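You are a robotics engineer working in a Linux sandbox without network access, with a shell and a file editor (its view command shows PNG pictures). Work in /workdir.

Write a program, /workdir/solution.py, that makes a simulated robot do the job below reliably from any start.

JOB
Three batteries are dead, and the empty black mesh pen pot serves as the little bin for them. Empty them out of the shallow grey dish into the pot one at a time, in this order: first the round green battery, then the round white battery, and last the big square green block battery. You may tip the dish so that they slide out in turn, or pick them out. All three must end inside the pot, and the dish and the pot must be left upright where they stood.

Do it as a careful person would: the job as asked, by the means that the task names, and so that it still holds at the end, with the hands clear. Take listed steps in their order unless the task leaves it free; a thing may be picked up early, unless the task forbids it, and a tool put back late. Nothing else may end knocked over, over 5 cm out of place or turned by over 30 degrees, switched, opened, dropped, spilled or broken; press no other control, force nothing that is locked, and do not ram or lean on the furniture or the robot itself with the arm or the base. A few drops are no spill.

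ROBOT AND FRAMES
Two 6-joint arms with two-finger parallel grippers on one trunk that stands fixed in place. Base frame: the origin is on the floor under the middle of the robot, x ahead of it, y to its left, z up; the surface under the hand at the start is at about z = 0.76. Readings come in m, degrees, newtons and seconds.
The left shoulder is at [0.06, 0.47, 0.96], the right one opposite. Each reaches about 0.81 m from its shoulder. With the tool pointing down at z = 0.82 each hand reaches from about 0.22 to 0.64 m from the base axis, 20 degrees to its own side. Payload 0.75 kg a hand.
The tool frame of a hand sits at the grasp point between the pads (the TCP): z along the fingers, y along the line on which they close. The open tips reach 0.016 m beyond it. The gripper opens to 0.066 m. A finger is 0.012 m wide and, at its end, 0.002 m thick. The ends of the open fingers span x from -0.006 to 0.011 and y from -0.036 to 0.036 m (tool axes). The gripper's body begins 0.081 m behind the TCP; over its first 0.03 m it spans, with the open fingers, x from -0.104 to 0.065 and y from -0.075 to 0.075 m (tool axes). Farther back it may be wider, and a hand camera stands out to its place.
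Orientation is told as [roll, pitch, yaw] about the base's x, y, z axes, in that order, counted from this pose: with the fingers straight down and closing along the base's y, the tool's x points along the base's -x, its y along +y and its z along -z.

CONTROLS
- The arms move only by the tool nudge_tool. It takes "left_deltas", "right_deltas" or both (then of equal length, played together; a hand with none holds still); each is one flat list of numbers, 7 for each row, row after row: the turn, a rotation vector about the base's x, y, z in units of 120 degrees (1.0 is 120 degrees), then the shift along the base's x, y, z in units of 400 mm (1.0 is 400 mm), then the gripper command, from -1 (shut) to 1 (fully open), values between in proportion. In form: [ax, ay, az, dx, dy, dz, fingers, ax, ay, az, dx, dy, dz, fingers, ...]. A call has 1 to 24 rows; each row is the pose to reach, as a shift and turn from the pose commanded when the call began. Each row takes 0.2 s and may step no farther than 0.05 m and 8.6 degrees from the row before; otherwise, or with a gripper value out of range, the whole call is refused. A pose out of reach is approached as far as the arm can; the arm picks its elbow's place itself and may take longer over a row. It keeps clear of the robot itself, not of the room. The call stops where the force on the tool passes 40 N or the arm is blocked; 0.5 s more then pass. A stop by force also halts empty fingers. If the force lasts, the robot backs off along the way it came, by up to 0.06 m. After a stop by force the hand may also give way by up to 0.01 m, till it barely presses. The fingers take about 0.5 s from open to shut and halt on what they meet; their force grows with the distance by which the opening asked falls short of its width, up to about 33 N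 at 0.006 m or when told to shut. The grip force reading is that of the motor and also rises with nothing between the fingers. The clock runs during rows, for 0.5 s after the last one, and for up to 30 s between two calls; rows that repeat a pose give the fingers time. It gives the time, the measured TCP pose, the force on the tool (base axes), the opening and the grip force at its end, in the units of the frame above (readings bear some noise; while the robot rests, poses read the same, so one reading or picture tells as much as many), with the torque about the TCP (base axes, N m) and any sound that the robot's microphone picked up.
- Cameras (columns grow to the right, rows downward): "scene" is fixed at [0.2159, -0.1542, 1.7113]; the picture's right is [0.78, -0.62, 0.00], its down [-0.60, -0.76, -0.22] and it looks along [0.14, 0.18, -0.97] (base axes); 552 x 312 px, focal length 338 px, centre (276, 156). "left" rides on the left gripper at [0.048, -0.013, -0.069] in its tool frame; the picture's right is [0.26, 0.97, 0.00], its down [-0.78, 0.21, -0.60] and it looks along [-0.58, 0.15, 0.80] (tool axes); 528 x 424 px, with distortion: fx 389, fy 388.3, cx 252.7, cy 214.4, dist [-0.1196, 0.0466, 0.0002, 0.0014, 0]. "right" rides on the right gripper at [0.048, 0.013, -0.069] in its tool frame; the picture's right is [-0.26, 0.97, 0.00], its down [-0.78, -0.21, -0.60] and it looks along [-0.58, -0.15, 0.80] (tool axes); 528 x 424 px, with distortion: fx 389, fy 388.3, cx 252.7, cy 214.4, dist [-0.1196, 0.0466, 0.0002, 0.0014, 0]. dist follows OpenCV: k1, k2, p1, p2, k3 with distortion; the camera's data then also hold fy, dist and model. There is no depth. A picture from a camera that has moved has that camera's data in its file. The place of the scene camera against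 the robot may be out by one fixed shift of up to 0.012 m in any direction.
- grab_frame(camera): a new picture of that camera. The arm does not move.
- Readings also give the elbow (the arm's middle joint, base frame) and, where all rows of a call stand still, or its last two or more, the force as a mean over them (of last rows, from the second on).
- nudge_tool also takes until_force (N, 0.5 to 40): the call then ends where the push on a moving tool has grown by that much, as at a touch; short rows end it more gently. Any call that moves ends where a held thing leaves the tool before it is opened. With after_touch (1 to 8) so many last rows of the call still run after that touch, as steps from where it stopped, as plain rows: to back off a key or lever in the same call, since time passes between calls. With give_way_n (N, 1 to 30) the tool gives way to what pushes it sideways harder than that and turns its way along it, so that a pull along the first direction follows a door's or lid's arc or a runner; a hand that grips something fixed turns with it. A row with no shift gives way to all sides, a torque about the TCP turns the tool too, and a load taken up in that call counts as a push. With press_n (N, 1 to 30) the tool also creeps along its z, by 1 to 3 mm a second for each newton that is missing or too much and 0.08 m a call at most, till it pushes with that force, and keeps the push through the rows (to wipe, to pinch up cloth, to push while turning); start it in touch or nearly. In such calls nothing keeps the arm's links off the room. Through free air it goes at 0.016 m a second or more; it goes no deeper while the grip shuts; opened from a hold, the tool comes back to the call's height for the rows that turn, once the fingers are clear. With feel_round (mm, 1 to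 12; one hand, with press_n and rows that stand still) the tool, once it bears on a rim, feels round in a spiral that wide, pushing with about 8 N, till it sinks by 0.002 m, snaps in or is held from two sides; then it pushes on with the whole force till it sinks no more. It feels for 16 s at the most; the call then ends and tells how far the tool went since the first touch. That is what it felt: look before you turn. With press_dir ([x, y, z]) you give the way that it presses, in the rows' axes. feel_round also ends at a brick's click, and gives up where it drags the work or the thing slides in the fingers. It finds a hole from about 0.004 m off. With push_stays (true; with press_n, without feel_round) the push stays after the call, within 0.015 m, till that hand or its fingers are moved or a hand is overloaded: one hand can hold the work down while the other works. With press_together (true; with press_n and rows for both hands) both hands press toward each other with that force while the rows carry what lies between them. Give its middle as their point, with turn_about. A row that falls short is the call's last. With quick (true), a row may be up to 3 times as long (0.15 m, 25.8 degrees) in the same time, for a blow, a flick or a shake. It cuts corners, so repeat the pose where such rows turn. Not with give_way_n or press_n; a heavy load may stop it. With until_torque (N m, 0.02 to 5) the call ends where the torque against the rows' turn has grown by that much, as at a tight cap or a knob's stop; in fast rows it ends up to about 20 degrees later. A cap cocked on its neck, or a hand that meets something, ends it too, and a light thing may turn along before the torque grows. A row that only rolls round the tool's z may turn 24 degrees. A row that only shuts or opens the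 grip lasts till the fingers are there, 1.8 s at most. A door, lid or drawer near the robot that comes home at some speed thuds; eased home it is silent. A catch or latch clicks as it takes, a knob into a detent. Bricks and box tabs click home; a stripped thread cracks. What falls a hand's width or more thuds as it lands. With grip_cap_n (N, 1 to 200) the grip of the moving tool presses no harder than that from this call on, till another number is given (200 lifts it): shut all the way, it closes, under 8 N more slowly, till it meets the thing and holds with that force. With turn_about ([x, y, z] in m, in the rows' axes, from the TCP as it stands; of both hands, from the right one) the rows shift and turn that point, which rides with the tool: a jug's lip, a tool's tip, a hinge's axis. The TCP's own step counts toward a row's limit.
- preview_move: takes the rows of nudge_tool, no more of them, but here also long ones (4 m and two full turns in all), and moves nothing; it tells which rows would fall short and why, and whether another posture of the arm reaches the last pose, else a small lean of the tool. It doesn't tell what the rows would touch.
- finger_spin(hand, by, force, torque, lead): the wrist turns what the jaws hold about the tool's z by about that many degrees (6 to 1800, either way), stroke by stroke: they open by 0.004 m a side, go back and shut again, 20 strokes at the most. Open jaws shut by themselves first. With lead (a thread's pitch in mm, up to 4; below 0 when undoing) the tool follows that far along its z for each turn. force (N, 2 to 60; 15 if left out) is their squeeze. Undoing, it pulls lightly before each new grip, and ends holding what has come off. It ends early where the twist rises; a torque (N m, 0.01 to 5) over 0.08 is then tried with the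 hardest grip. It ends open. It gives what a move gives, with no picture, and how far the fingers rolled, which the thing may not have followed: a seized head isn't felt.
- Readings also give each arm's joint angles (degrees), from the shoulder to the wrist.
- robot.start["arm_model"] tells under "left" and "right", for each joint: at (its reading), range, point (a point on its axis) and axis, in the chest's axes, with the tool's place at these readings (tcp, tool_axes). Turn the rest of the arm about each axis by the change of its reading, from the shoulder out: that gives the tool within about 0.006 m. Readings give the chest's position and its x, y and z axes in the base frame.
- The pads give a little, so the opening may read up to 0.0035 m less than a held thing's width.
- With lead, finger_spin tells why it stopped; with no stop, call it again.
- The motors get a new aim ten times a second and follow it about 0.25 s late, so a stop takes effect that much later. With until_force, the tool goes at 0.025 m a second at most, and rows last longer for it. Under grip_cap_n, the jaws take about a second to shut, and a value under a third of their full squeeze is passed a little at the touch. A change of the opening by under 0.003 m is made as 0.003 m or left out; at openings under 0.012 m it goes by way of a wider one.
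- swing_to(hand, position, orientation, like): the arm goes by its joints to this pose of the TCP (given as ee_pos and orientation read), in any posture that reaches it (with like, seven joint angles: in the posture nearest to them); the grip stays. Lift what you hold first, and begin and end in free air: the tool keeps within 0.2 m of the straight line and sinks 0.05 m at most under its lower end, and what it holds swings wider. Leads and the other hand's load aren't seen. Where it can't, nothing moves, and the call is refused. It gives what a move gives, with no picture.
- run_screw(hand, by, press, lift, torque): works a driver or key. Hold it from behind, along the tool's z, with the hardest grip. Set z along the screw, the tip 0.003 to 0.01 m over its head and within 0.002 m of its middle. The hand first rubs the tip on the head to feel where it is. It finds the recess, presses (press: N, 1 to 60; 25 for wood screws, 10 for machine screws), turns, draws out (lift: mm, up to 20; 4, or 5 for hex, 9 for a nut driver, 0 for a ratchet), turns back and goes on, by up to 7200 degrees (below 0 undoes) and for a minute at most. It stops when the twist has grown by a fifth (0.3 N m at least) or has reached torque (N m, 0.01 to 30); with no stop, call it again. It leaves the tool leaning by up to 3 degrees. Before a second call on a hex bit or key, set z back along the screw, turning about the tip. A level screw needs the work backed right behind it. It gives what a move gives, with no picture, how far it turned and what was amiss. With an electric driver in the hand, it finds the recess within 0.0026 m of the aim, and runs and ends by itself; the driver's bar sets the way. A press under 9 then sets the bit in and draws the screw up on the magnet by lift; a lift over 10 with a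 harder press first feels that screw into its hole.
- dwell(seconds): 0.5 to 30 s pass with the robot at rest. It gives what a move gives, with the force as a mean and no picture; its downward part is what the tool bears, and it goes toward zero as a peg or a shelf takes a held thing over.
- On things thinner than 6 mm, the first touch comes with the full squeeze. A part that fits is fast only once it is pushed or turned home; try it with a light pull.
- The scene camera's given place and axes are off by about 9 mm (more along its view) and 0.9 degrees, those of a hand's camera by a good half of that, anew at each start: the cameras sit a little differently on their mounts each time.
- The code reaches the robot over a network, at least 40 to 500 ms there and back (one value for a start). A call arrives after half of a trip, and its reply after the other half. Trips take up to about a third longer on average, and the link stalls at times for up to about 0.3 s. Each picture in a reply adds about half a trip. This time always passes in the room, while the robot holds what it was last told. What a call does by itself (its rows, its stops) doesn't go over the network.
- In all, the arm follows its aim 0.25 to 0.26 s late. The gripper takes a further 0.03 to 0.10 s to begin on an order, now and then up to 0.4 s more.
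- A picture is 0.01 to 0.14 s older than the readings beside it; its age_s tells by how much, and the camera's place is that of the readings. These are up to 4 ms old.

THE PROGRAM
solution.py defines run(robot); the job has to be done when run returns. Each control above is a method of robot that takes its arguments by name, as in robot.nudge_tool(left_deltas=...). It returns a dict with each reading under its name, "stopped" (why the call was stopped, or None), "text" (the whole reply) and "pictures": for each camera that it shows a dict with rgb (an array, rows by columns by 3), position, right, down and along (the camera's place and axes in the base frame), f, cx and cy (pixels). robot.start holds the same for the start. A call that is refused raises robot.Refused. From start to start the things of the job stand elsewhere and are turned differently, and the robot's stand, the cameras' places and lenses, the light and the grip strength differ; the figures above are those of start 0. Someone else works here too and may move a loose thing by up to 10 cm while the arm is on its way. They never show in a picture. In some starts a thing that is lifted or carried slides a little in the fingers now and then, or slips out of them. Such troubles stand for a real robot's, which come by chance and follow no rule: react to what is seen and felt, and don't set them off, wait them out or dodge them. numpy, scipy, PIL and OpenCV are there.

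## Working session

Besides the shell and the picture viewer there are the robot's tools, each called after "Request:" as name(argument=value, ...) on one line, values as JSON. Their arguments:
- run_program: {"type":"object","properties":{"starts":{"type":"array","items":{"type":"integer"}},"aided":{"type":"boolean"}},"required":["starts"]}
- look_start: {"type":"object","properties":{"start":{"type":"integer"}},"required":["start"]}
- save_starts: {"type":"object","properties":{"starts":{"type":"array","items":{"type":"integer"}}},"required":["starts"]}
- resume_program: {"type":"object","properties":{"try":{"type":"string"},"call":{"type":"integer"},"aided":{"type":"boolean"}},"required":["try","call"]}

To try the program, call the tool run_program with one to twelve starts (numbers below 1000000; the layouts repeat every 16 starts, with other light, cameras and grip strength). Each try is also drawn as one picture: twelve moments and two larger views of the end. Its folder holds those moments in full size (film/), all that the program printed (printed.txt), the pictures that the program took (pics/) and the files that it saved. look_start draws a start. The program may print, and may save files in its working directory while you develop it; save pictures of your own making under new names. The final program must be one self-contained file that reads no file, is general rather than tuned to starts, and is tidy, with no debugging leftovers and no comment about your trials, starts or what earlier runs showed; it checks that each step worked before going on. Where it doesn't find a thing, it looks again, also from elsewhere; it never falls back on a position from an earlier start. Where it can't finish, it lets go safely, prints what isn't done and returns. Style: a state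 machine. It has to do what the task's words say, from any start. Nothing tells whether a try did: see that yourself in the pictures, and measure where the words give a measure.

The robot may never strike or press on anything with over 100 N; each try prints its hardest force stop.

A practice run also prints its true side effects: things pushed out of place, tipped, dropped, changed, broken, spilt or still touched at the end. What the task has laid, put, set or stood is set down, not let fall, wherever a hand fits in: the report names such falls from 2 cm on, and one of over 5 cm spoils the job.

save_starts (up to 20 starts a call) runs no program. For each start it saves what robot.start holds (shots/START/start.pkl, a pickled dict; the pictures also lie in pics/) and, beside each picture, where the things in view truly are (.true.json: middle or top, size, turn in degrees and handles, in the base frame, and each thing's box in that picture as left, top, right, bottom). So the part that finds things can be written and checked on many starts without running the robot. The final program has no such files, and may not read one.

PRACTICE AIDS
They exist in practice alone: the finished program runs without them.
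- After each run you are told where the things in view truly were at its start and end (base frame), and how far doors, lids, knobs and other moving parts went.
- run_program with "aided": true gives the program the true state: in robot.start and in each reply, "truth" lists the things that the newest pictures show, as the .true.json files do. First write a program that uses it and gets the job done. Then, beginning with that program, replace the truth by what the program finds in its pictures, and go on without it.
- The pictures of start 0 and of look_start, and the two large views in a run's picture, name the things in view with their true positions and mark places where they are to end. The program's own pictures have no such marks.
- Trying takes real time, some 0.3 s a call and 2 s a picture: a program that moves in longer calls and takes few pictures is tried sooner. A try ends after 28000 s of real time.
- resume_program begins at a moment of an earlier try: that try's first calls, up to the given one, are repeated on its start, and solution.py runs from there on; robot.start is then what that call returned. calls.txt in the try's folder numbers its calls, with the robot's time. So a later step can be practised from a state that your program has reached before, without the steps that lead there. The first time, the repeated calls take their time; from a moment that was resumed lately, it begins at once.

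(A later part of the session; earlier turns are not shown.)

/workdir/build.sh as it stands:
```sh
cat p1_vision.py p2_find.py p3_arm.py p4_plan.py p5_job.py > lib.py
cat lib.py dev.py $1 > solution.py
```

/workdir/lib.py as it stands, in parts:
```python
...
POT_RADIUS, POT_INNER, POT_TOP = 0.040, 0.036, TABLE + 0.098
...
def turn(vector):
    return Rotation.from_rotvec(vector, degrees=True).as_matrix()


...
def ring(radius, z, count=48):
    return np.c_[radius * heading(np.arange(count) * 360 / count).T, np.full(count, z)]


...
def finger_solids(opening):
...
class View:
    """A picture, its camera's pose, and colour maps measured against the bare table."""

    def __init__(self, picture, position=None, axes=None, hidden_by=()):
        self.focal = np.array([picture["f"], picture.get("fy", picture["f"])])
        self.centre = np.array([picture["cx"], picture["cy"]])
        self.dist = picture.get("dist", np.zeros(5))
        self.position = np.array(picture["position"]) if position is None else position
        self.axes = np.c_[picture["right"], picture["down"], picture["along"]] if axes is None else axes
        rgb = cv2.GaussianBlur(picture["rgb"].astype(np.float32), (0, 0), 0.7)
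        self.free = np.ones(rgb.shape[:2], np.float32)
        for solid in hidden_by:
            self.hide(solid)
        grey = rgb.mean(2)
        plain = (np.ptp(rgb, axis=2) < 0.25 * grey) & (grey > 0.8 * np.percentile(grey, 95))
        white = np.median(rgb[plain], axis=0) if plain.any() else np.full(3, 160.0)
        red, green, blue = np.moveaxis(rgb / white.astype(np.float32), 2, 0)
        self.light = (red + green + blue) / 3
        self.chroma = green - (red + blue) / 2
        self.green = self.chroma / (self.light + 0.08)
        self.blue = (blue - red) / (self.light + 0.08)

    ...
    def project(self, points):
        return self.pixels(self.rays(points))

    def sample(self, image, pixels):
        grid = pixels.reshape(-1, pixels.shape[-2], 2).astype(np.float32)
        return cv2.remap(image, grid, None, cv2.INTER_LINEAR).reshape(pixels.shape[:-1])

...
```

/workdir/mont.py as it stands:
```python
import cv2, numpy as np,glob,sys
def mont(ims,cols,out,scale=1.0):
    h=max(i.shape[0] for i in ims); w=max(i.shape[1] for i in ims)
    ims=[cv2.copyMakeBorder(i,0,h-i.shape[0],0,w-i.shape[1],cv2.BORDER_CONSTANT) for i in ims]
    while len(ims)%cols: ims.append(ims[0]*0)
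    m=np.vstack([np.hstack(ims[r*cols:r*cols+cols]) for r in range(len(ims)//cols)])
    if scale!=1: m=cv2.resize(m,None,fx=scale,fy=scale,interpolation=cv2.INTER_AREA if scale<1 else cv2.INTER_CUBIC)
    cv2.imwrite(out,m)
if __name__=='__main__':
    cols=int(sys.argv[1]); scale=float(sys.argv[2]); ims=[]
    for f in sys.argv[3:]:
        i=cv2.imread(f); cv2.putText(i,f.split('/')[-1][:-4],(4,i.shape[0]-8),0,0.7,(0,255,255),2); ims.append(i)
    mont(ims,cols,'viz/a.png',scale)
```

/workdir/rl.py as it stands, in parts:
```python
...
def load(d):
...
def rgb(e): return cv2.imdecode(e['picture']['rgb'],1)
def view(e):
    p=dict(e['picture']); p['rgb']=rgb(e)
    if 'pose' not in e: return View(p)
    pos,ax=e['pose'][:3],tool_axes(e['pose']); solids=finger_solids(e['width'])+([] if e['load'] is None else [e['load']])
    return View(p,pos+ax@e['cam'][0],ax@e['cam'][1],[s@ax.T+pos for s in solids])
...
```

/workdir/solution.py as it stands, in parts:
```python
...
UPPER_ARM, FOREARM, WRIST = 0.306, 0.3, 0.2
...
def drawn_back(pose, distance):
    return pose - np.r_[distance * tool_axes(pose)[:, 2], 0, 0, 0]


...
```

View /workdir/viz/b.png

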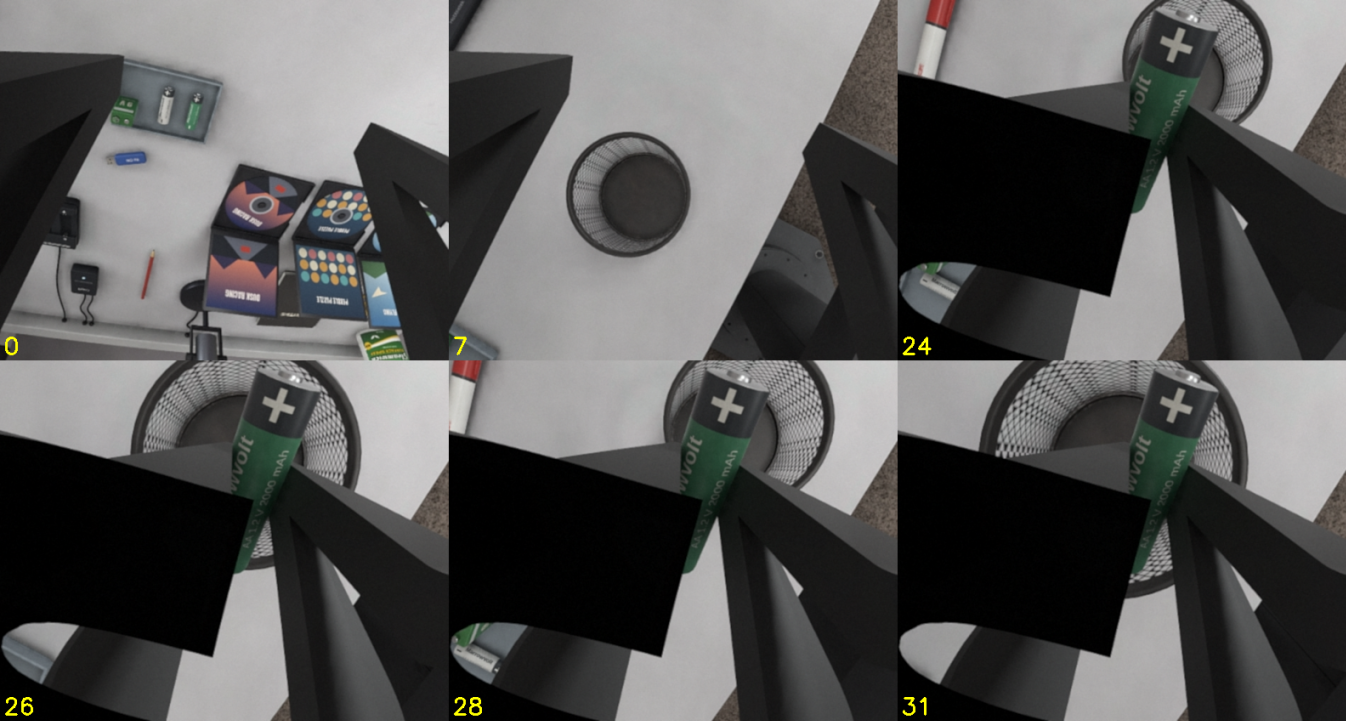

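View /workdir/runs/019_start311/film.png

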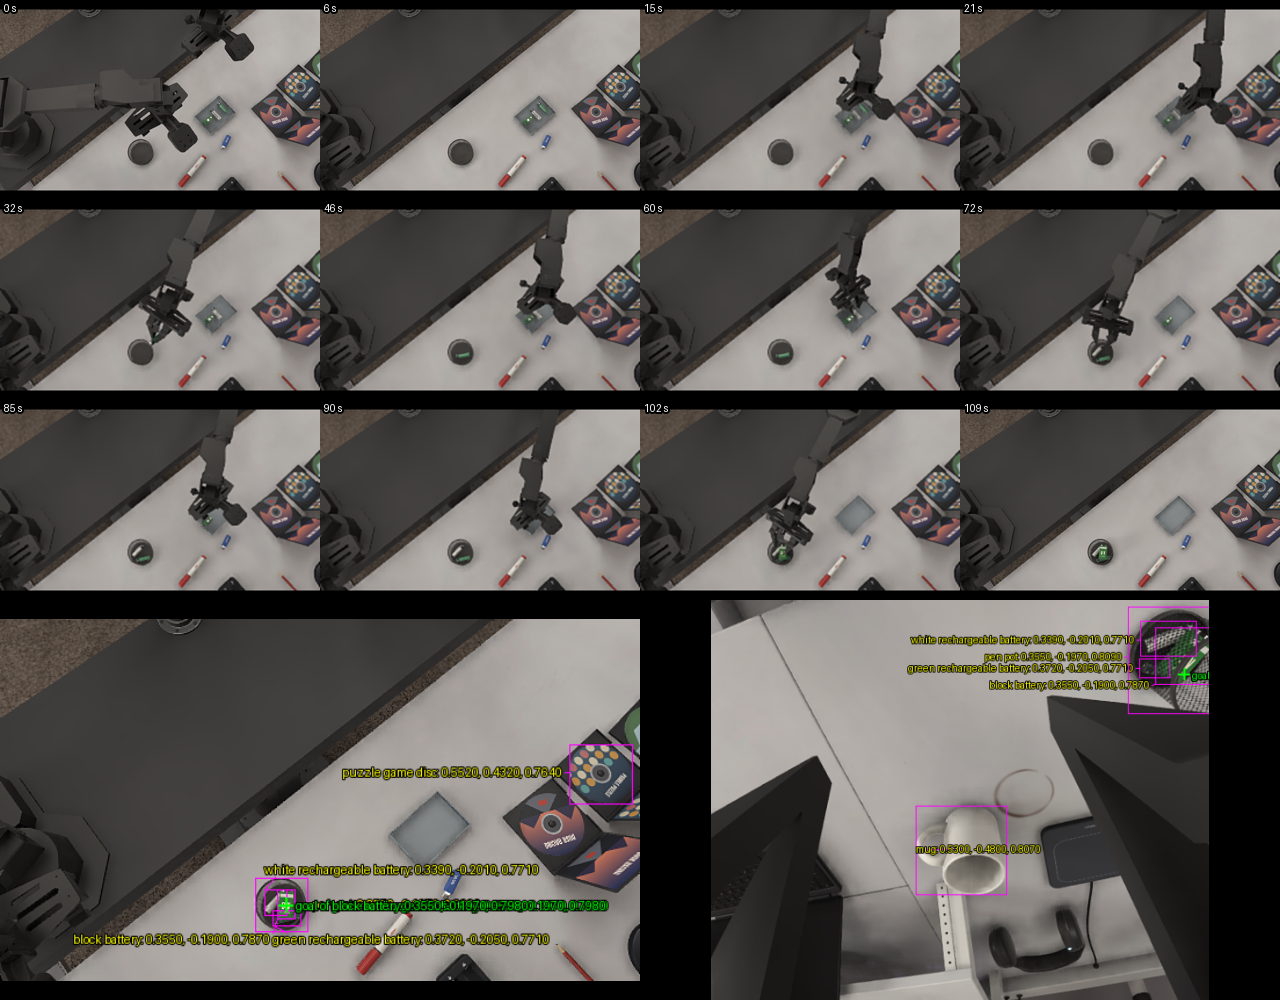

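```bash
cd /workdir; sed -n 12,36p runs/019_start311/calls.txt | tr '\n' ';'; python3 - <<'E'
import cv2,sys,glob,json,numpy as np
from mont import mont
ims=[]
for f in sorted(glob.glob('runs/019_start311/pics/*_left.png')):
    n=int(f.split('/')[-1][:3])
    if 8<n<40:
        j=json.load(open(f[:-3]+'json')); print(n,j['position'],j['along'])
        i=cv2.imread(f); cv2.putText(i,str(n),(4,i.shape[0]-8),0,0.9,(0,255,255),2); ims.append(i)
mont(ims[:12],4,'viz/b.png',0.6)
E
```

```text
12 22.7 s nudge_tool;13 22.7 s grab_frame;14 24.4 s nudge_tool;15 24.5 s grab_frame;16 26.1 s nudge_tool;17 27.5 s nudge_tool;18 32.5 s nudge_tool;19 32.5 s grab_frame;20 34.3 s nudge_tool;21 34.4 s grab_frame;22 36.0 s nudge_tool;23 36.1 s grab_frame;24 37.6 s nudge_tool;25 39.0 s nudge_tool;26 40.2 s nudge_tool;27 41.4 s nudge_tool;28 42.4 s nudge_tool;29 42.5 s grab_frame;30 46.4 s nudge_tool;31 46.5 s grab_frame;32 53.8 s nudge_tool;33 54.6 s nudge_tool;34 56.0 s nudge_tool;35 56.1 s grab_frame;36 58.0 s nudge_tool;10 [0.3293, 0.0791, 0.9765] [0.5687, 0.1585, -0.807]
14 [0.3741, 0.1271, 0.9312] [0.5698, 0.0945, -0.8164]
16 [0.3757, 0.1269, 0.8892] [0.5612, 0.103, -0.8212]
18 [0.3765, 0.1272, 0.8688] [0.566, 0.1069, -0.8174]
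24 [0.361, -0.129, 1.0503] [0.0232, -0.0155, -0.9996]
26 [0.3431, -0.1739, 1.0008] [0.0509, -0.061, -0.9968]
28 [0.3435, -0.1767, 0.971] [0.0436, -0.1045, -0.9935]
35 [0.3209, -0.1856, 1.0578] [0.0963, -0.1993, -0.9752]
38 [0.3385, 0.0724, 0.9821] [0.5435, 0.1679, -0.8225]
```

View /workdir/viz/b.png

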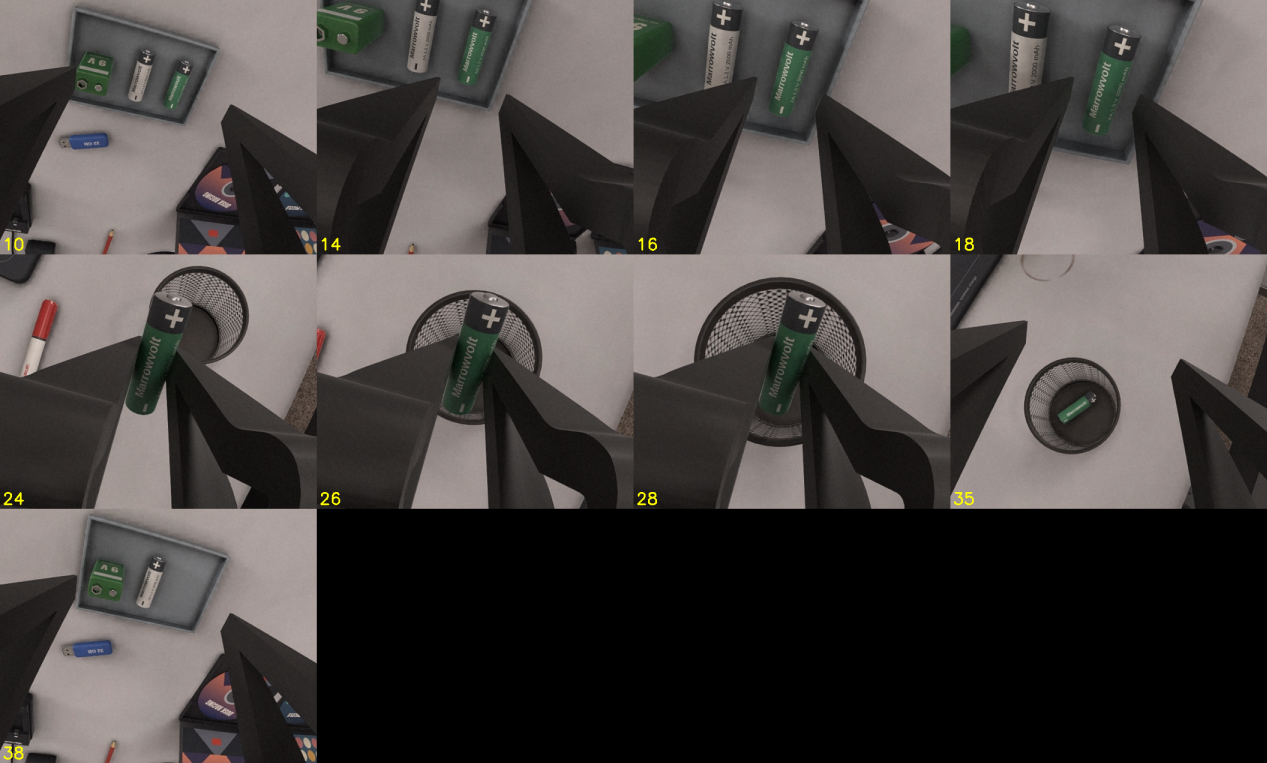

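```bash
cd /workdir; cp solution.py bak3/solution_v2.py; sh build.sh
```

```text
(no output)
```

Request:
run_program(starts=[303,309,311], aided=true)

```text
start 303: the program ran to its end; ended at 104 s after 70 calls; force stops 0; side effects: none; picture: runs/020_start303/film.png
truly, at the start (base frame, m): green rechargeable battery middle [0.469, 0.09, 0.77], turned -90.0 degrees; pen pot middle [0.445, -0.095, 0.809], turned -88.0 degrees; white rechargeable battery middle [0.469, 0.053, 0.77], turned -90.0 degrees; block battery middle [0.49, 0.01, 0.787], turned 69.0 degrees; battery dish middle [0.47, 0.05, 0.766], turned -90.0 degrees; usb stick middle [0.57, 0.01, 0.764], turned -70.0 degrees; racing game disc middle [0.61, 0.235, 0.764], turned -113.0 degrees; racing game case middle [0.614, 0.235, 0.764], turned -93.0 degrees; marker pen middle [0.565, -0.15, 0.769], turned -82.0 degrees; racing game case lid middle [0.709, 0.23, 0.83], turned to 115.0 degrees (shut 0.0, open 115.0)
truly, at the end (base frame, m): green rechargeable battery middle [0.462, -0.097, 0.771], turned 172.0 degrees; pen pot middle [0.443, -0.094, 0.809], turned -88.0 degrees; white rechargeable battery middle [0.424, -0.101, 0.771], turned -162.0 degrees; block battery middle [0.439, -0.089, 0.779], turned -174.0 degrees
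truly, parts that move: racing game case lid turns from 0 (shut) to 115 (open) degrees: 115 at the start, 115 to 115 on the way, 115 at the end; puzzle game case lid turns from 0 (shut) to 115 (open) degrees: 108 at the start, 108 to 108 on the way, 108 at the end; microphone talk button slides from 0 (shut) to 1 (open) mm: -0 at the start, -0 to -0 on the way, -0 at the end
The round green battery is in the pot.
The round white battery is in the pot.
The green block battery is in the pot.

start 309: the program ran to its end; ended at 110 s after 67 calls; force stops 0; side effects: none; picture: runs/020_start309/film.png
truly, at the start (base frame, m): green rechargeable battery middle [0.469, 0.188, 0.77], turned -90.0 degrees; pen pot middle [0.369, -0.118, 0.809], turned 152.0 degrees; white rechargeable battery middle [0.469, 0.151, 0.77], turned -90.0 degrees; block battery middle [0.482, 0.102, 0.787], turned -90.0 degrees; battery dish middle [0.47, 0.15, 0.766], turned -90.0 degrees; marker pen middle [0.565, -0.05, 0.769], turned -82.0 degrees; usb stick middle [0.57, 0.11, 0.764], turned -70.0 degrees
truly, at the end (base frame, m): green rechargeable battery middle [0.47, 0.186, 0.77], turned -90.0 degrees; pen pot middle [0.369, -0.118, 0.809], turned 152.0 degrees; white rechargeable battery middle [0.47, 0.151, 0.77], turned -90.0 degrees; block battery middle [0.482, 0.102, 0.787], turned -90.0 degrees
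truly, parts that move: racing game case lid turns from 0 (shut) to 115 (open) degrees: 115 at the start, 115 to 115 on the way, 115 at the end; puzzle game case lid turns from 0 (shut) to 115 (open) degrees: 108 at the start, 108 to 108 on the way, 108 at the end; microphone talk button slides from 0 (shut) to 1 (open) mm: -0 at the start, -0 to -0 on the way, -0 at the end
Setback: the pot is no longer where it was.
Setback: the pot is no longer where it was.
Setback: the pot is no longer where it was.
Setback: the pot is no longer where it was.
Setback: the pot is no longer where it was.
Setback: the pot is no longer where it was.
Setback: the pot is no longer where it was.
Setback: the pot is no longer where it was.
Setback: the pot is no longer where it was.
Setback: the pot is no longer where it was.
Setback: the pot is no longer where it was.
Not done, because the pot is no longer where it was: round green battery, round white battery, green block battery.

start 311: the program ran to its end; ended at 108 s after 73 calls; force stops 2, the hardest at 40 N; side effects: none; picture: runs/020_start311/film.png
truly, at the start (base frame, m): green rechargeable battery middle [0.419, 0.14, 0.77], turned -90.0 degrees; pen pot middle [0.356, -0.197, 0.809], turned -97.0 degrees; white rechargeable battery middle [0.419, 0.103, 0.77], turned -90.0 degrees; block battery middle [0.42, 0.062, 0.787], turned -90.0 degrees; marker pen middle [0.515, -0.1, 0.769], turned -82.0 degrees; battery dish middle [0.42, 0.1, 0.766], turned -90.0 degrees; usb stick middle [0.52, 0.06, 0.764], turned -70.0 degrees; battery charger middle [0.67, -0.04, 0.773], turned -90.0 degrees; gamepad charging plate middle [0.64, -0.27, 0.766], turned -90.0 degrees
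truly, at the end (base frame, m): green rechargeable battery middle [0.336, -0.199, 0.771], turned -170.0 degrees; pen pot middle [0.356, -0.195, 0.809], turned -96.0 degrees; white rechargeable battery middle [0.372, -0.183, 0.771], turned -143.0 degrees; block battery middle [0.36, -0.202, 0.779], turned 19.0 degrees; mug middle [0.53, -0.48, 0.807], turned -120.0 degrees; puzzle game disc middle [0.552, 0.432, 0.764], turned -84.0 degrees
truly, parts that move: racing game case lid turns from 0 (shut) to 115 (open) degrees: 115 at the start, 115 to 115 on the way, 115 at the end; puzzle game case lid turns from 0 (shut) to 115 (open) degrees: 108 at the start, 108 to 108 on the way, 108 at the end; microphone talk button slides from 0 (shut) to 1 (open) mm: -0 at the start, -0 to -0 on the way, -0 at the end
The round green battery is in the pot.
The round white battery is in the pot.
Setback: stopped in row 3 (left hand): the force on the tool passed its limit at 40 N (the readings are from after the stop); the commanded pose is now the measured one.
Setback: stopped in row 3 (left hand): the force on the tool passed its limit at 40 N (the readings are from after the stop); the commanded pose is now the measured one.
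The green block battery is in the pot.
```

```bash
cd /workdir; cp bak3/solution_v2.py solution.py; python3 - <<'E'
from rl import *
np.set_printoptions(precision=1,suppress=True)
L,D=load('runs/020_start311')
S=np.array([.06,.47,.96])
def st(p): return np.linalg.norm(drawn_back(p,WRIST)[:3]-S)
for k,e in L:
    if k=='move' and e['call']>=59:
        r=e['reading']; print(e['call'],e['state']['name'],'goal %.3f aim %.3f pose %.3f'%(st(e['goal']),st(e['aim']),st(e['pose'])),'F',r['left_wrist_force'],'J',r['left_joint angles'][1:4],(e['pose'][:3]*1e3).round(),e['error'] and 'STOP')
L,D=load('runs/020_start309')
for k,e in L:
    if k=='picture' and 'pose' in e and e['call']<30:
        print(e['call'],e['state']['name'],e['cam'][0]*1e3,round(e['quality'],2),[(n,[(round(f[2],2),round(f[3],2)) for s,h,f in t]) for n,t in e['fits'] if n=='pot'][:4])
# forces vs stretch over all runs
rows=[]
cams=[]
for d in sorted(x[:-8] for x in glob.glob('runs/0[12]*/log.pkl')):
    L,D=load(d)
    for k,e in L:
        if k=='move' and e['side']=='left' and e['state'] and e['pose'][2]>0.84: rows.append((st(e['pose']),np.linalg.norm(e['reading']['left_wrist_force'])))
    c=[e['cam'][0] for k,e in L if k=='picture' and e['camera']=='left' and 'cam' in e]
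    cams.append((int(d[-3:]),*c[-1]*1e3))
A=np.array(rows)
for lo in np.arange(.55,.606,.005):
    m=(A[:,0]>=lo)&(A[:,0]<lo+.005)
    if m.any(): print('%.3f'%lo,m.sum(),np.percentile(A[m,1],[50,90,100]))
C=np.unique(np.array(cams).round(),axis=0); print(C[:,1:].mean(0),C[:,1:].std(0),C[:,1:].min(0),C[:,1:].max(0))
E
```

```text
59 APPROACH goal 0.535 aim 0.535 pose 0.531 F [2.1, -3.3, 5.7] J [45.0, 0.0, 70.4] [420.  58. 801.] None
60 GRASP goal 0.536 aim 0.536 pose 0.531 F [5.7, -7.8, -0.2] J [45.1, 0.0, 70.5] [421.  58. 801.] None
61 FIND_POT goal 0.576 aim 0.576 pose 0.578 F [-11.8, 26.2, -3.5] J [44.8, 0.0, 46.4] [ 366. -130.  965.] None
63 CARRY goal 0.590 aim 0.590 pose 0.591 F [-11.5, 29.2, -2.5] J [55.4, 0.0, 37.1] [ 349. -180.  918.] None
65 CARRY goal 0.584 aim 0.584 pose 0.585 F [3.2, -8.4, 4.8] J [56.7, 0.0, 41.4] [ 348. -187.  886.] None
67 RELEASE goal 0.584 aim 0.584 pose 0.585 F [-9.4, 19.3, -2.8] J [56.7, 0.0, 41.2] [ 348. -186.  888.] None
68 CHECK goal 0.593 aim 0.593 pose 0.595 F [-1.6, 4.4, -8.2] J [56.2, 0.0, 33.2] [ 344. -191.  934.] None
69 CHECK goal 0.590 aim 0.594 pose 0.594 F [-14.2, 33.4, -3.4] J [54.7, 0.0, 33.3] [ 338. -195.  954.] STOP
70 CHECK goal 0.590 aim 0.591 pose 0.591 F [-2.9, 8.5, 1.6] J [52.9, 0.0, 36.0] [ 333. -201.  966.] STOP
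71 CHECK goal 0.590 aim 0.590 pose 0.592 F [11.1, -25.6, -0.5] J [53.0, 0.0, 35.8] [ 329. -203.  967.] None
73 FINISH goal 0.371 aim 0.371 pose 0.380 F [10.3, -3.7, 6.4] J [-30.3, 0.0, 113.7] [ 245.  412. 1084.] None
6 FIND_POT [ 35.3 -17.1 -63.2] 0.77 [('pot', [(np.float64(1.0), np.float64(1.0))])]
8 FIND_DISH [ 35.3 -17.1 -63.2] 0.77 [('pot', [(np.float64(0.0), 0.0)]), ('pot', [(np.float64(0.0), 0.0)]), ('pot', [(np.float64(0.0), 0.0)]), ('pot', [(np.float64(0.0), 0.0)])]
11 APPROACH [ 35.3 -17.1 -63.2] 0.77 []
13 APPROACH [ 35.3 -17.1 -63.2] 0.77 []
15 APPROACH [ 35.3 -17.1 -63.2] 0.77 []
19 FIND_POT [ 35.3 -17.1 -63.2] 0.77 [('pot', [(np.float64(0.29), np.float64(1.0))])]
21 CARRY [ 35.3 -17.1 -63.2] 0.77 [('pot', [(np.float64(0.18), np.float64(1.0))]), ('pot', [(np.float64(0.18), np.float64(1.0))]), ('pot', [(np.float64(0.18), np.float64(1.0))])]
23 FIND_POT [ 35.3 -17.1 -63.2] 0.77 [('pot', [(np.float64(0.29), np.float64(0.79))])]
25 CARRY [ 35.3 -17.1 -63.2] 0.77 [('pot', [(np.float64(0.12), np.float64(1.0))]), ('pot', [(np.float64(0.13), np.float64(1.0))]), ('pot', [(np.float64(0.18), np.float64(0.87))])]
27 FIND_POT [ 35.3 -17.1 -63.2] 0.77 [('pot', [(np.float64(0.25), np.float64(1.0))])]
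29 CARRY [ 35.3 -17.1 -63.2] 0.77 [('pot', [(np.float64(0.18), np.float64(1.0))]), ('pot', [(np.float64(0.18), np.float64(1.0))]), ('pot', [(np.float64(0.18), np.float64(1.0))])]
0.550 83 [10.8 28.9 31.2]
0.555 54 [11.9 26.8 30.1]
0.560 50 [ 8.4 23.4 26.8]
0.565 91 [ 8.9 25.8 27.8]
0.570 207 [ 8.3 27.3 32.8]
0.575 173 [26.8 34.2 37.6]
0.580 133 [15.9 35.3 38.9]
0.585 54 [27.2 31.5 35.8]
0.590 70 [11.5 33.7 37.2]
0.595 17 [11.4 35.1 35.9]
0.600 3 [28.9 29.7 29.9]
[ 47.7 -13.4 -68.9] [4.  2.6 3.9] [ 35. -19. -76.] [ 58.  -8. -61.]
```

```bash
cd /workdir; cat > t_force.py <<'E'
from rl import *
S=np.array([.06,.47,.96])
def st(p): return np.linalg.norm(drawn_back(p,WRIST)[:3]-S)
rows=[]
for d in sorted(x[:-8] for x in sum((glob.glob(g+'/log.pkl') for g in sys.argv[1].split(',')),[])):
    L,D=load(d); prev=None
    for k,e in L:
        if k=='move' and e['side']=='left':
            r=e['reading']; J=np.array(r['left_joint angles']); p=e['pose']+0
            w=drawn_back(p,WRIST)[:3]-S; w/=np.linalg.norm(w)
            if prev is not None and e['state'] and p[2]>.84:
                rows.append((int(d[-3:]),st(p),J[3],np.dot(r['left_wrist_force'],w),J[1]-prev[1],J[3]-prev[3],np.linalg.norm(r['left_wrist_force'])))
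            prev=J
A=np.array(rows)
m=(A[:,5]<-3)&(A[:,3]<0)
for lo in (.45,.5,.53,.55,.56,.57,.575,.58,.585,.59):
    hi={.45:.5,.5:.53,.53:.55,.55:.56,.56:.57,.59:.61}.get(lo,lo+.005)
    k=m&(A[:,1]>=lo)&(A[:,1]<hi)
    if k.any(): print('%.3f'%lo,k.sum(),'elbow %.0f'%A[k,2].mean(),np.percentile(A[k,6],[10,50,90,100]))
print(sorted((round(A[(A[:,0]==s),6].max()),int(s)) for s in np.unique(A[:,0])))
E
python3 t_force.py 'runs/0[12]*'
```

```text
0.450 15 elbow 86 [ 7.4 13.3 17.5 17.6]
0.500 58 elbow 73 [ 7.6 17.7 22.4 22.8]
0.530 73 elbow 65 [ 8.  15.7 23.7 25.4]
0.550 32 elbow 59 [ 7.9 13.  24.3 25.5]
0.560 46 elbow 53 [ 7.7 21.3 26.1 27.8]
0.570 46 elbow 50 [ 7.1 23.8 29.7 31.4]
0.575 79 elbow 46 [ 9.9 27.9 31.9 32.8]
0.580 18 elbow 43 [ 6.7 25.4 33.1 34.9]
0.585 35 elbow 39 [ 9.7 29.7 31.7 35.8]
0.590 75 elbow 34 [ 7.4 12.  34.7 37.2]
[(25, 164), (27, 148), (27, 160), (28, 145), (28, 161), (30, 158), (31, 162), (31, 165), (31, 172), (32, 151), (33, 144), (34, 155), (34, 174), (34, 303), (35, 153), (35, 169), (35, 170), (35, 175), (35, 309), (36, 146), (36, 168), (37, 147), (37, 150), (38, 157), (38, 166), (38, 173), (39, 311)]
```

```bash
cd /workdir; python3 - <<'E'
from rl import *
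from mont import mont
np.set_printoptions(precision=1,suppress=True)
L,D=load('runs/020_start309'); ims=[]
for k,e in L:
    if k=='picture' and 'pose' in e and e['load'] is not None and e['call']<42:
        print(e['call'],e['state']['name'],[(f[0][:3]*1e3,(f[1][:3]*1e3).round(1),round(float(f[2]),2),round(float(f[3]),2)) for n,t in e['fits'] if n=='pot' for s,h,f in t][:3])
        if e['call'] in (19,21,25):
            v=view(e); im=rgb(e)[...,::-1].copy(); c,_=cv2.findContours((v.free==0).astype(np.uint8),cv2.RETR_LIST,cv2.CHAIN_APPROX_NONE); cv2.drawContours(im,c,-1,(0,0,255),1); ims.append(im)
mont(ims,3,'viz/b.png',0.8)
E
```

```text
19 FIND_POT [(array([ 365.8, -118.4,  866.2]), array([0.3, 0.8, 1.1]), 0.29, 1.0)]
21 CARRY [(array([ 366.8, -117.6,  864. ]), array([0.5, 0.6, 0.8]), 0.18, 1.0), (array([ 366.8, -117.4,  864.1]), array([0.5, 0.6, 0.7]), 0.18, 1.0), (array([ 366.7, -117.3,  864.4]), array([0.5, 0.6, 0.8]), 0.18, 1.0)]
23 FIND_POT [(array([ 359.8, -125.1,  848.9]), array([0.3, 0.9, 1.5]), 0.29, 0.79)]
25 CARRY [(array([ 367. , -117.3,  863.5]), array([0.5, 0.6, 0.7]), 0.12, 1.0), (array([ 367.1, -117.6,  863.2]), array([0.5, 0.6, 0.7]), 0.13, 1.0), (array([ 361.6, -125.3,  839. ]), array([0.5, 0.7, 1.2]), 0.18, 0.87)]
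27 FIND_POT [(array([ 366.5, -118.2,  865.5]), array([0.3, 0.7, 0.8]), 0.25, 1.0)]
29 CARRY [(array([ 367. , -117.8,  864. ]), array([0.5, 0.6, 0.7]), 0.18, 1.0), (array([ 366.9, -117.5,  864.2]), array([0.5, 0.6, 0.7]), 0.18, 1.0), (array([ 366.9, -117.4,  864.4]), array([0.5, 0.6, 0.7]), 0.18, 1.0)]
31 FIND_POT [(array([ 360.2, -125.3,  848.6]), array([0.5, 0.9, 1.8]), 0.26, 0.9)]
33 CARRY [(array([ 367.4, -116.8,  863.9]), array([0.5, 0.6, 0.8]), 0.12, 1.0), (array([ 367.3, -116.4,  864.3]), array([0.5, 0.6, 0.8]), 0.12, 1.0), (array([ 349.5, -118.7,  834.4]), array([0.7, 2.2, 6.2]), 0.14, 0.18)]
35 FIND_POT [(array([ 366.2, -118.4,  865.3]), array([0.3, 0.7, 0.9]), 0.26, 1.0)]
37 CARRY [(array([ 366.7, -117.9,  864.1]), array([0.5, 0.6, 0.8]), 0.19, 1.0), (array([ 366.6, -117.7,  864.4]), array([0.5, 0.6, 0.7]), 0.19, 1.0), (array([ 366.6, -117.4,  864.6]), array([0.5, 0.6, 0.7]), 0.19, 1.0)]
39 FIND_POT [(array([ 360.8, -124. ,  851.7]), array([0.4, 0.9, 1.6]), 0.26, 0.9)]
41 CARRY [(array([ 367.1, -117.3,  864. ]), array([0.5, 0.6, 0.9]), 0.11, 1.0), (array([ 367.3, -117.8,  863.3]), array([0.5, 0.6, 0.9]), 0.11, 1.0), (array([ 367.5, -118.6,  862.1]), array([0.5, 0.7, 1. ]), 0.11, 0.91)]
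```

View /workdir/viz/b.png

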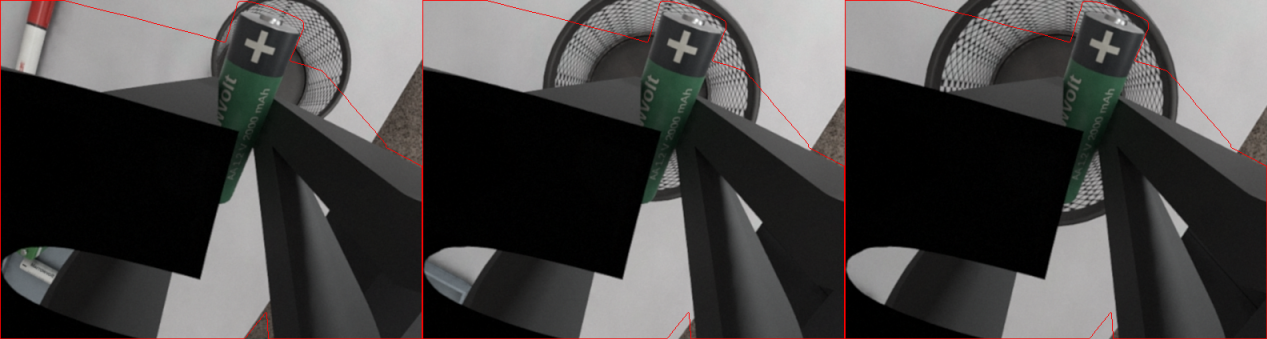

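```bash
cd /workdir; cat > t_sight.py <<'E'
from rl import *
rng=np.random.default_rng(0)
loads=[]
for d in sorted(x[:-8] for x in glob.glob('runs/01[4-6]*/log.pkl')):
    L,D=load(d)
    for k,e in L:
        if k=='picture' and 'pose' in e and e['load'] is not None and e['camera']=='left' and e['state']['name'].upper()=='FIND_POT': loads.append((e['load'],e['width'])); pic=e['picture']
pic=dict(pic,rgb=np.full((424,528,3),150,np.uint8))
AX=np.array([[.26,.97,0],[-.78,.21,-.6],[-.58,.15,.8]]).T; u,_,vt=np.linalg.svd(AX); AX=u@vt
P0=np.array([.048,-.013,-.069])
cands=[(-.02,.04,.12),(-.01,.06,.12),(0,.07,.12),(-.01,.07,.14),(0,.08,.14),(-.01,.08,.15),(0.0,.06,.14)]
res=[];cx=[]
for i in range(260):
    pos=P0+AX@(rng.normal(size=3)*[.003,.003,.007]*1.3); ld,w=loads[rng.integers(len(loads))]
    v=View(pic,pos,AX,finger_solids(w)+[ld]); lean=rng.uniform(30,50)
    rim=ring(POT_RADIUS,0)@turn([0,lean*-1,0]).T
    res.append([(v.sample(v.free,v.project(rim+c)[None])>.99).mean() for c in cands]); cx.append(pos[0])
res=np.array(res); cx=np.array(cx)
print(len(loads))
for c,r in zip(cands,res.T): print(c,np.round(np.percentile(r,[1,5,50]),2).tolist(),'cam x<.038:',np.round(r[cx<.038],2).tolist())
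E
python3 t_sight.py
```

```text
51
(-0.02, 0.04, 0.12) [0.18, 0.29, 0.52] cam x<.038: [0.42, 0.21, 0.25, 0.38, 0.38, 0.17, 0.19, 0.0, 0.38, 0.29]
(-0.01, 0.06, 0.12) [0.38, 0.48, 0.67] cam x<.038: [0.54, 0.4, 0.38, 0.56, 0.48, 0.33, 0.38, 0.0, 0.52, 0.44]
(0, 0.07, 0.12) [0.45, 0.69, 0.9] cam x<.038: [0.65, 0.5, 0.42, 1.0, 0.67, 0.48, 0.38, 0.0, 0.6, 0.52]
(-0.01, 0.07, 0.14) [0.43, 0.58, 0.81] cam x<.038: [0.6, 0.46, 0.44, 0.79, 0.52, 0.38, 0.42, 0.0, 0.58, 0.58]
(0, 0.08, 0.14) [0.5, 0.75, 1.0] cam x<.038: [0.71, 0.6, 0.48, 1.0, 0.83, 0.52, 0.44, 0.0, 0.88, 0.58]
(-0.01, 0.08, 0.15) [0.46, 0.67, 0.92] cam x<.038: [0.62, 0.48, 0.48, 1.0, 0.65, 0.44, 0.44, 0.0, 0.75, 0.67]
(0.0, 0.06, 0.14) [0.33, 0.58, 0.81] cam x<.038: [0.5, 0.4, 0.38, 0.62, 0.5, 0.33, 0.27, 0.0, 0.48, 0.33]
```

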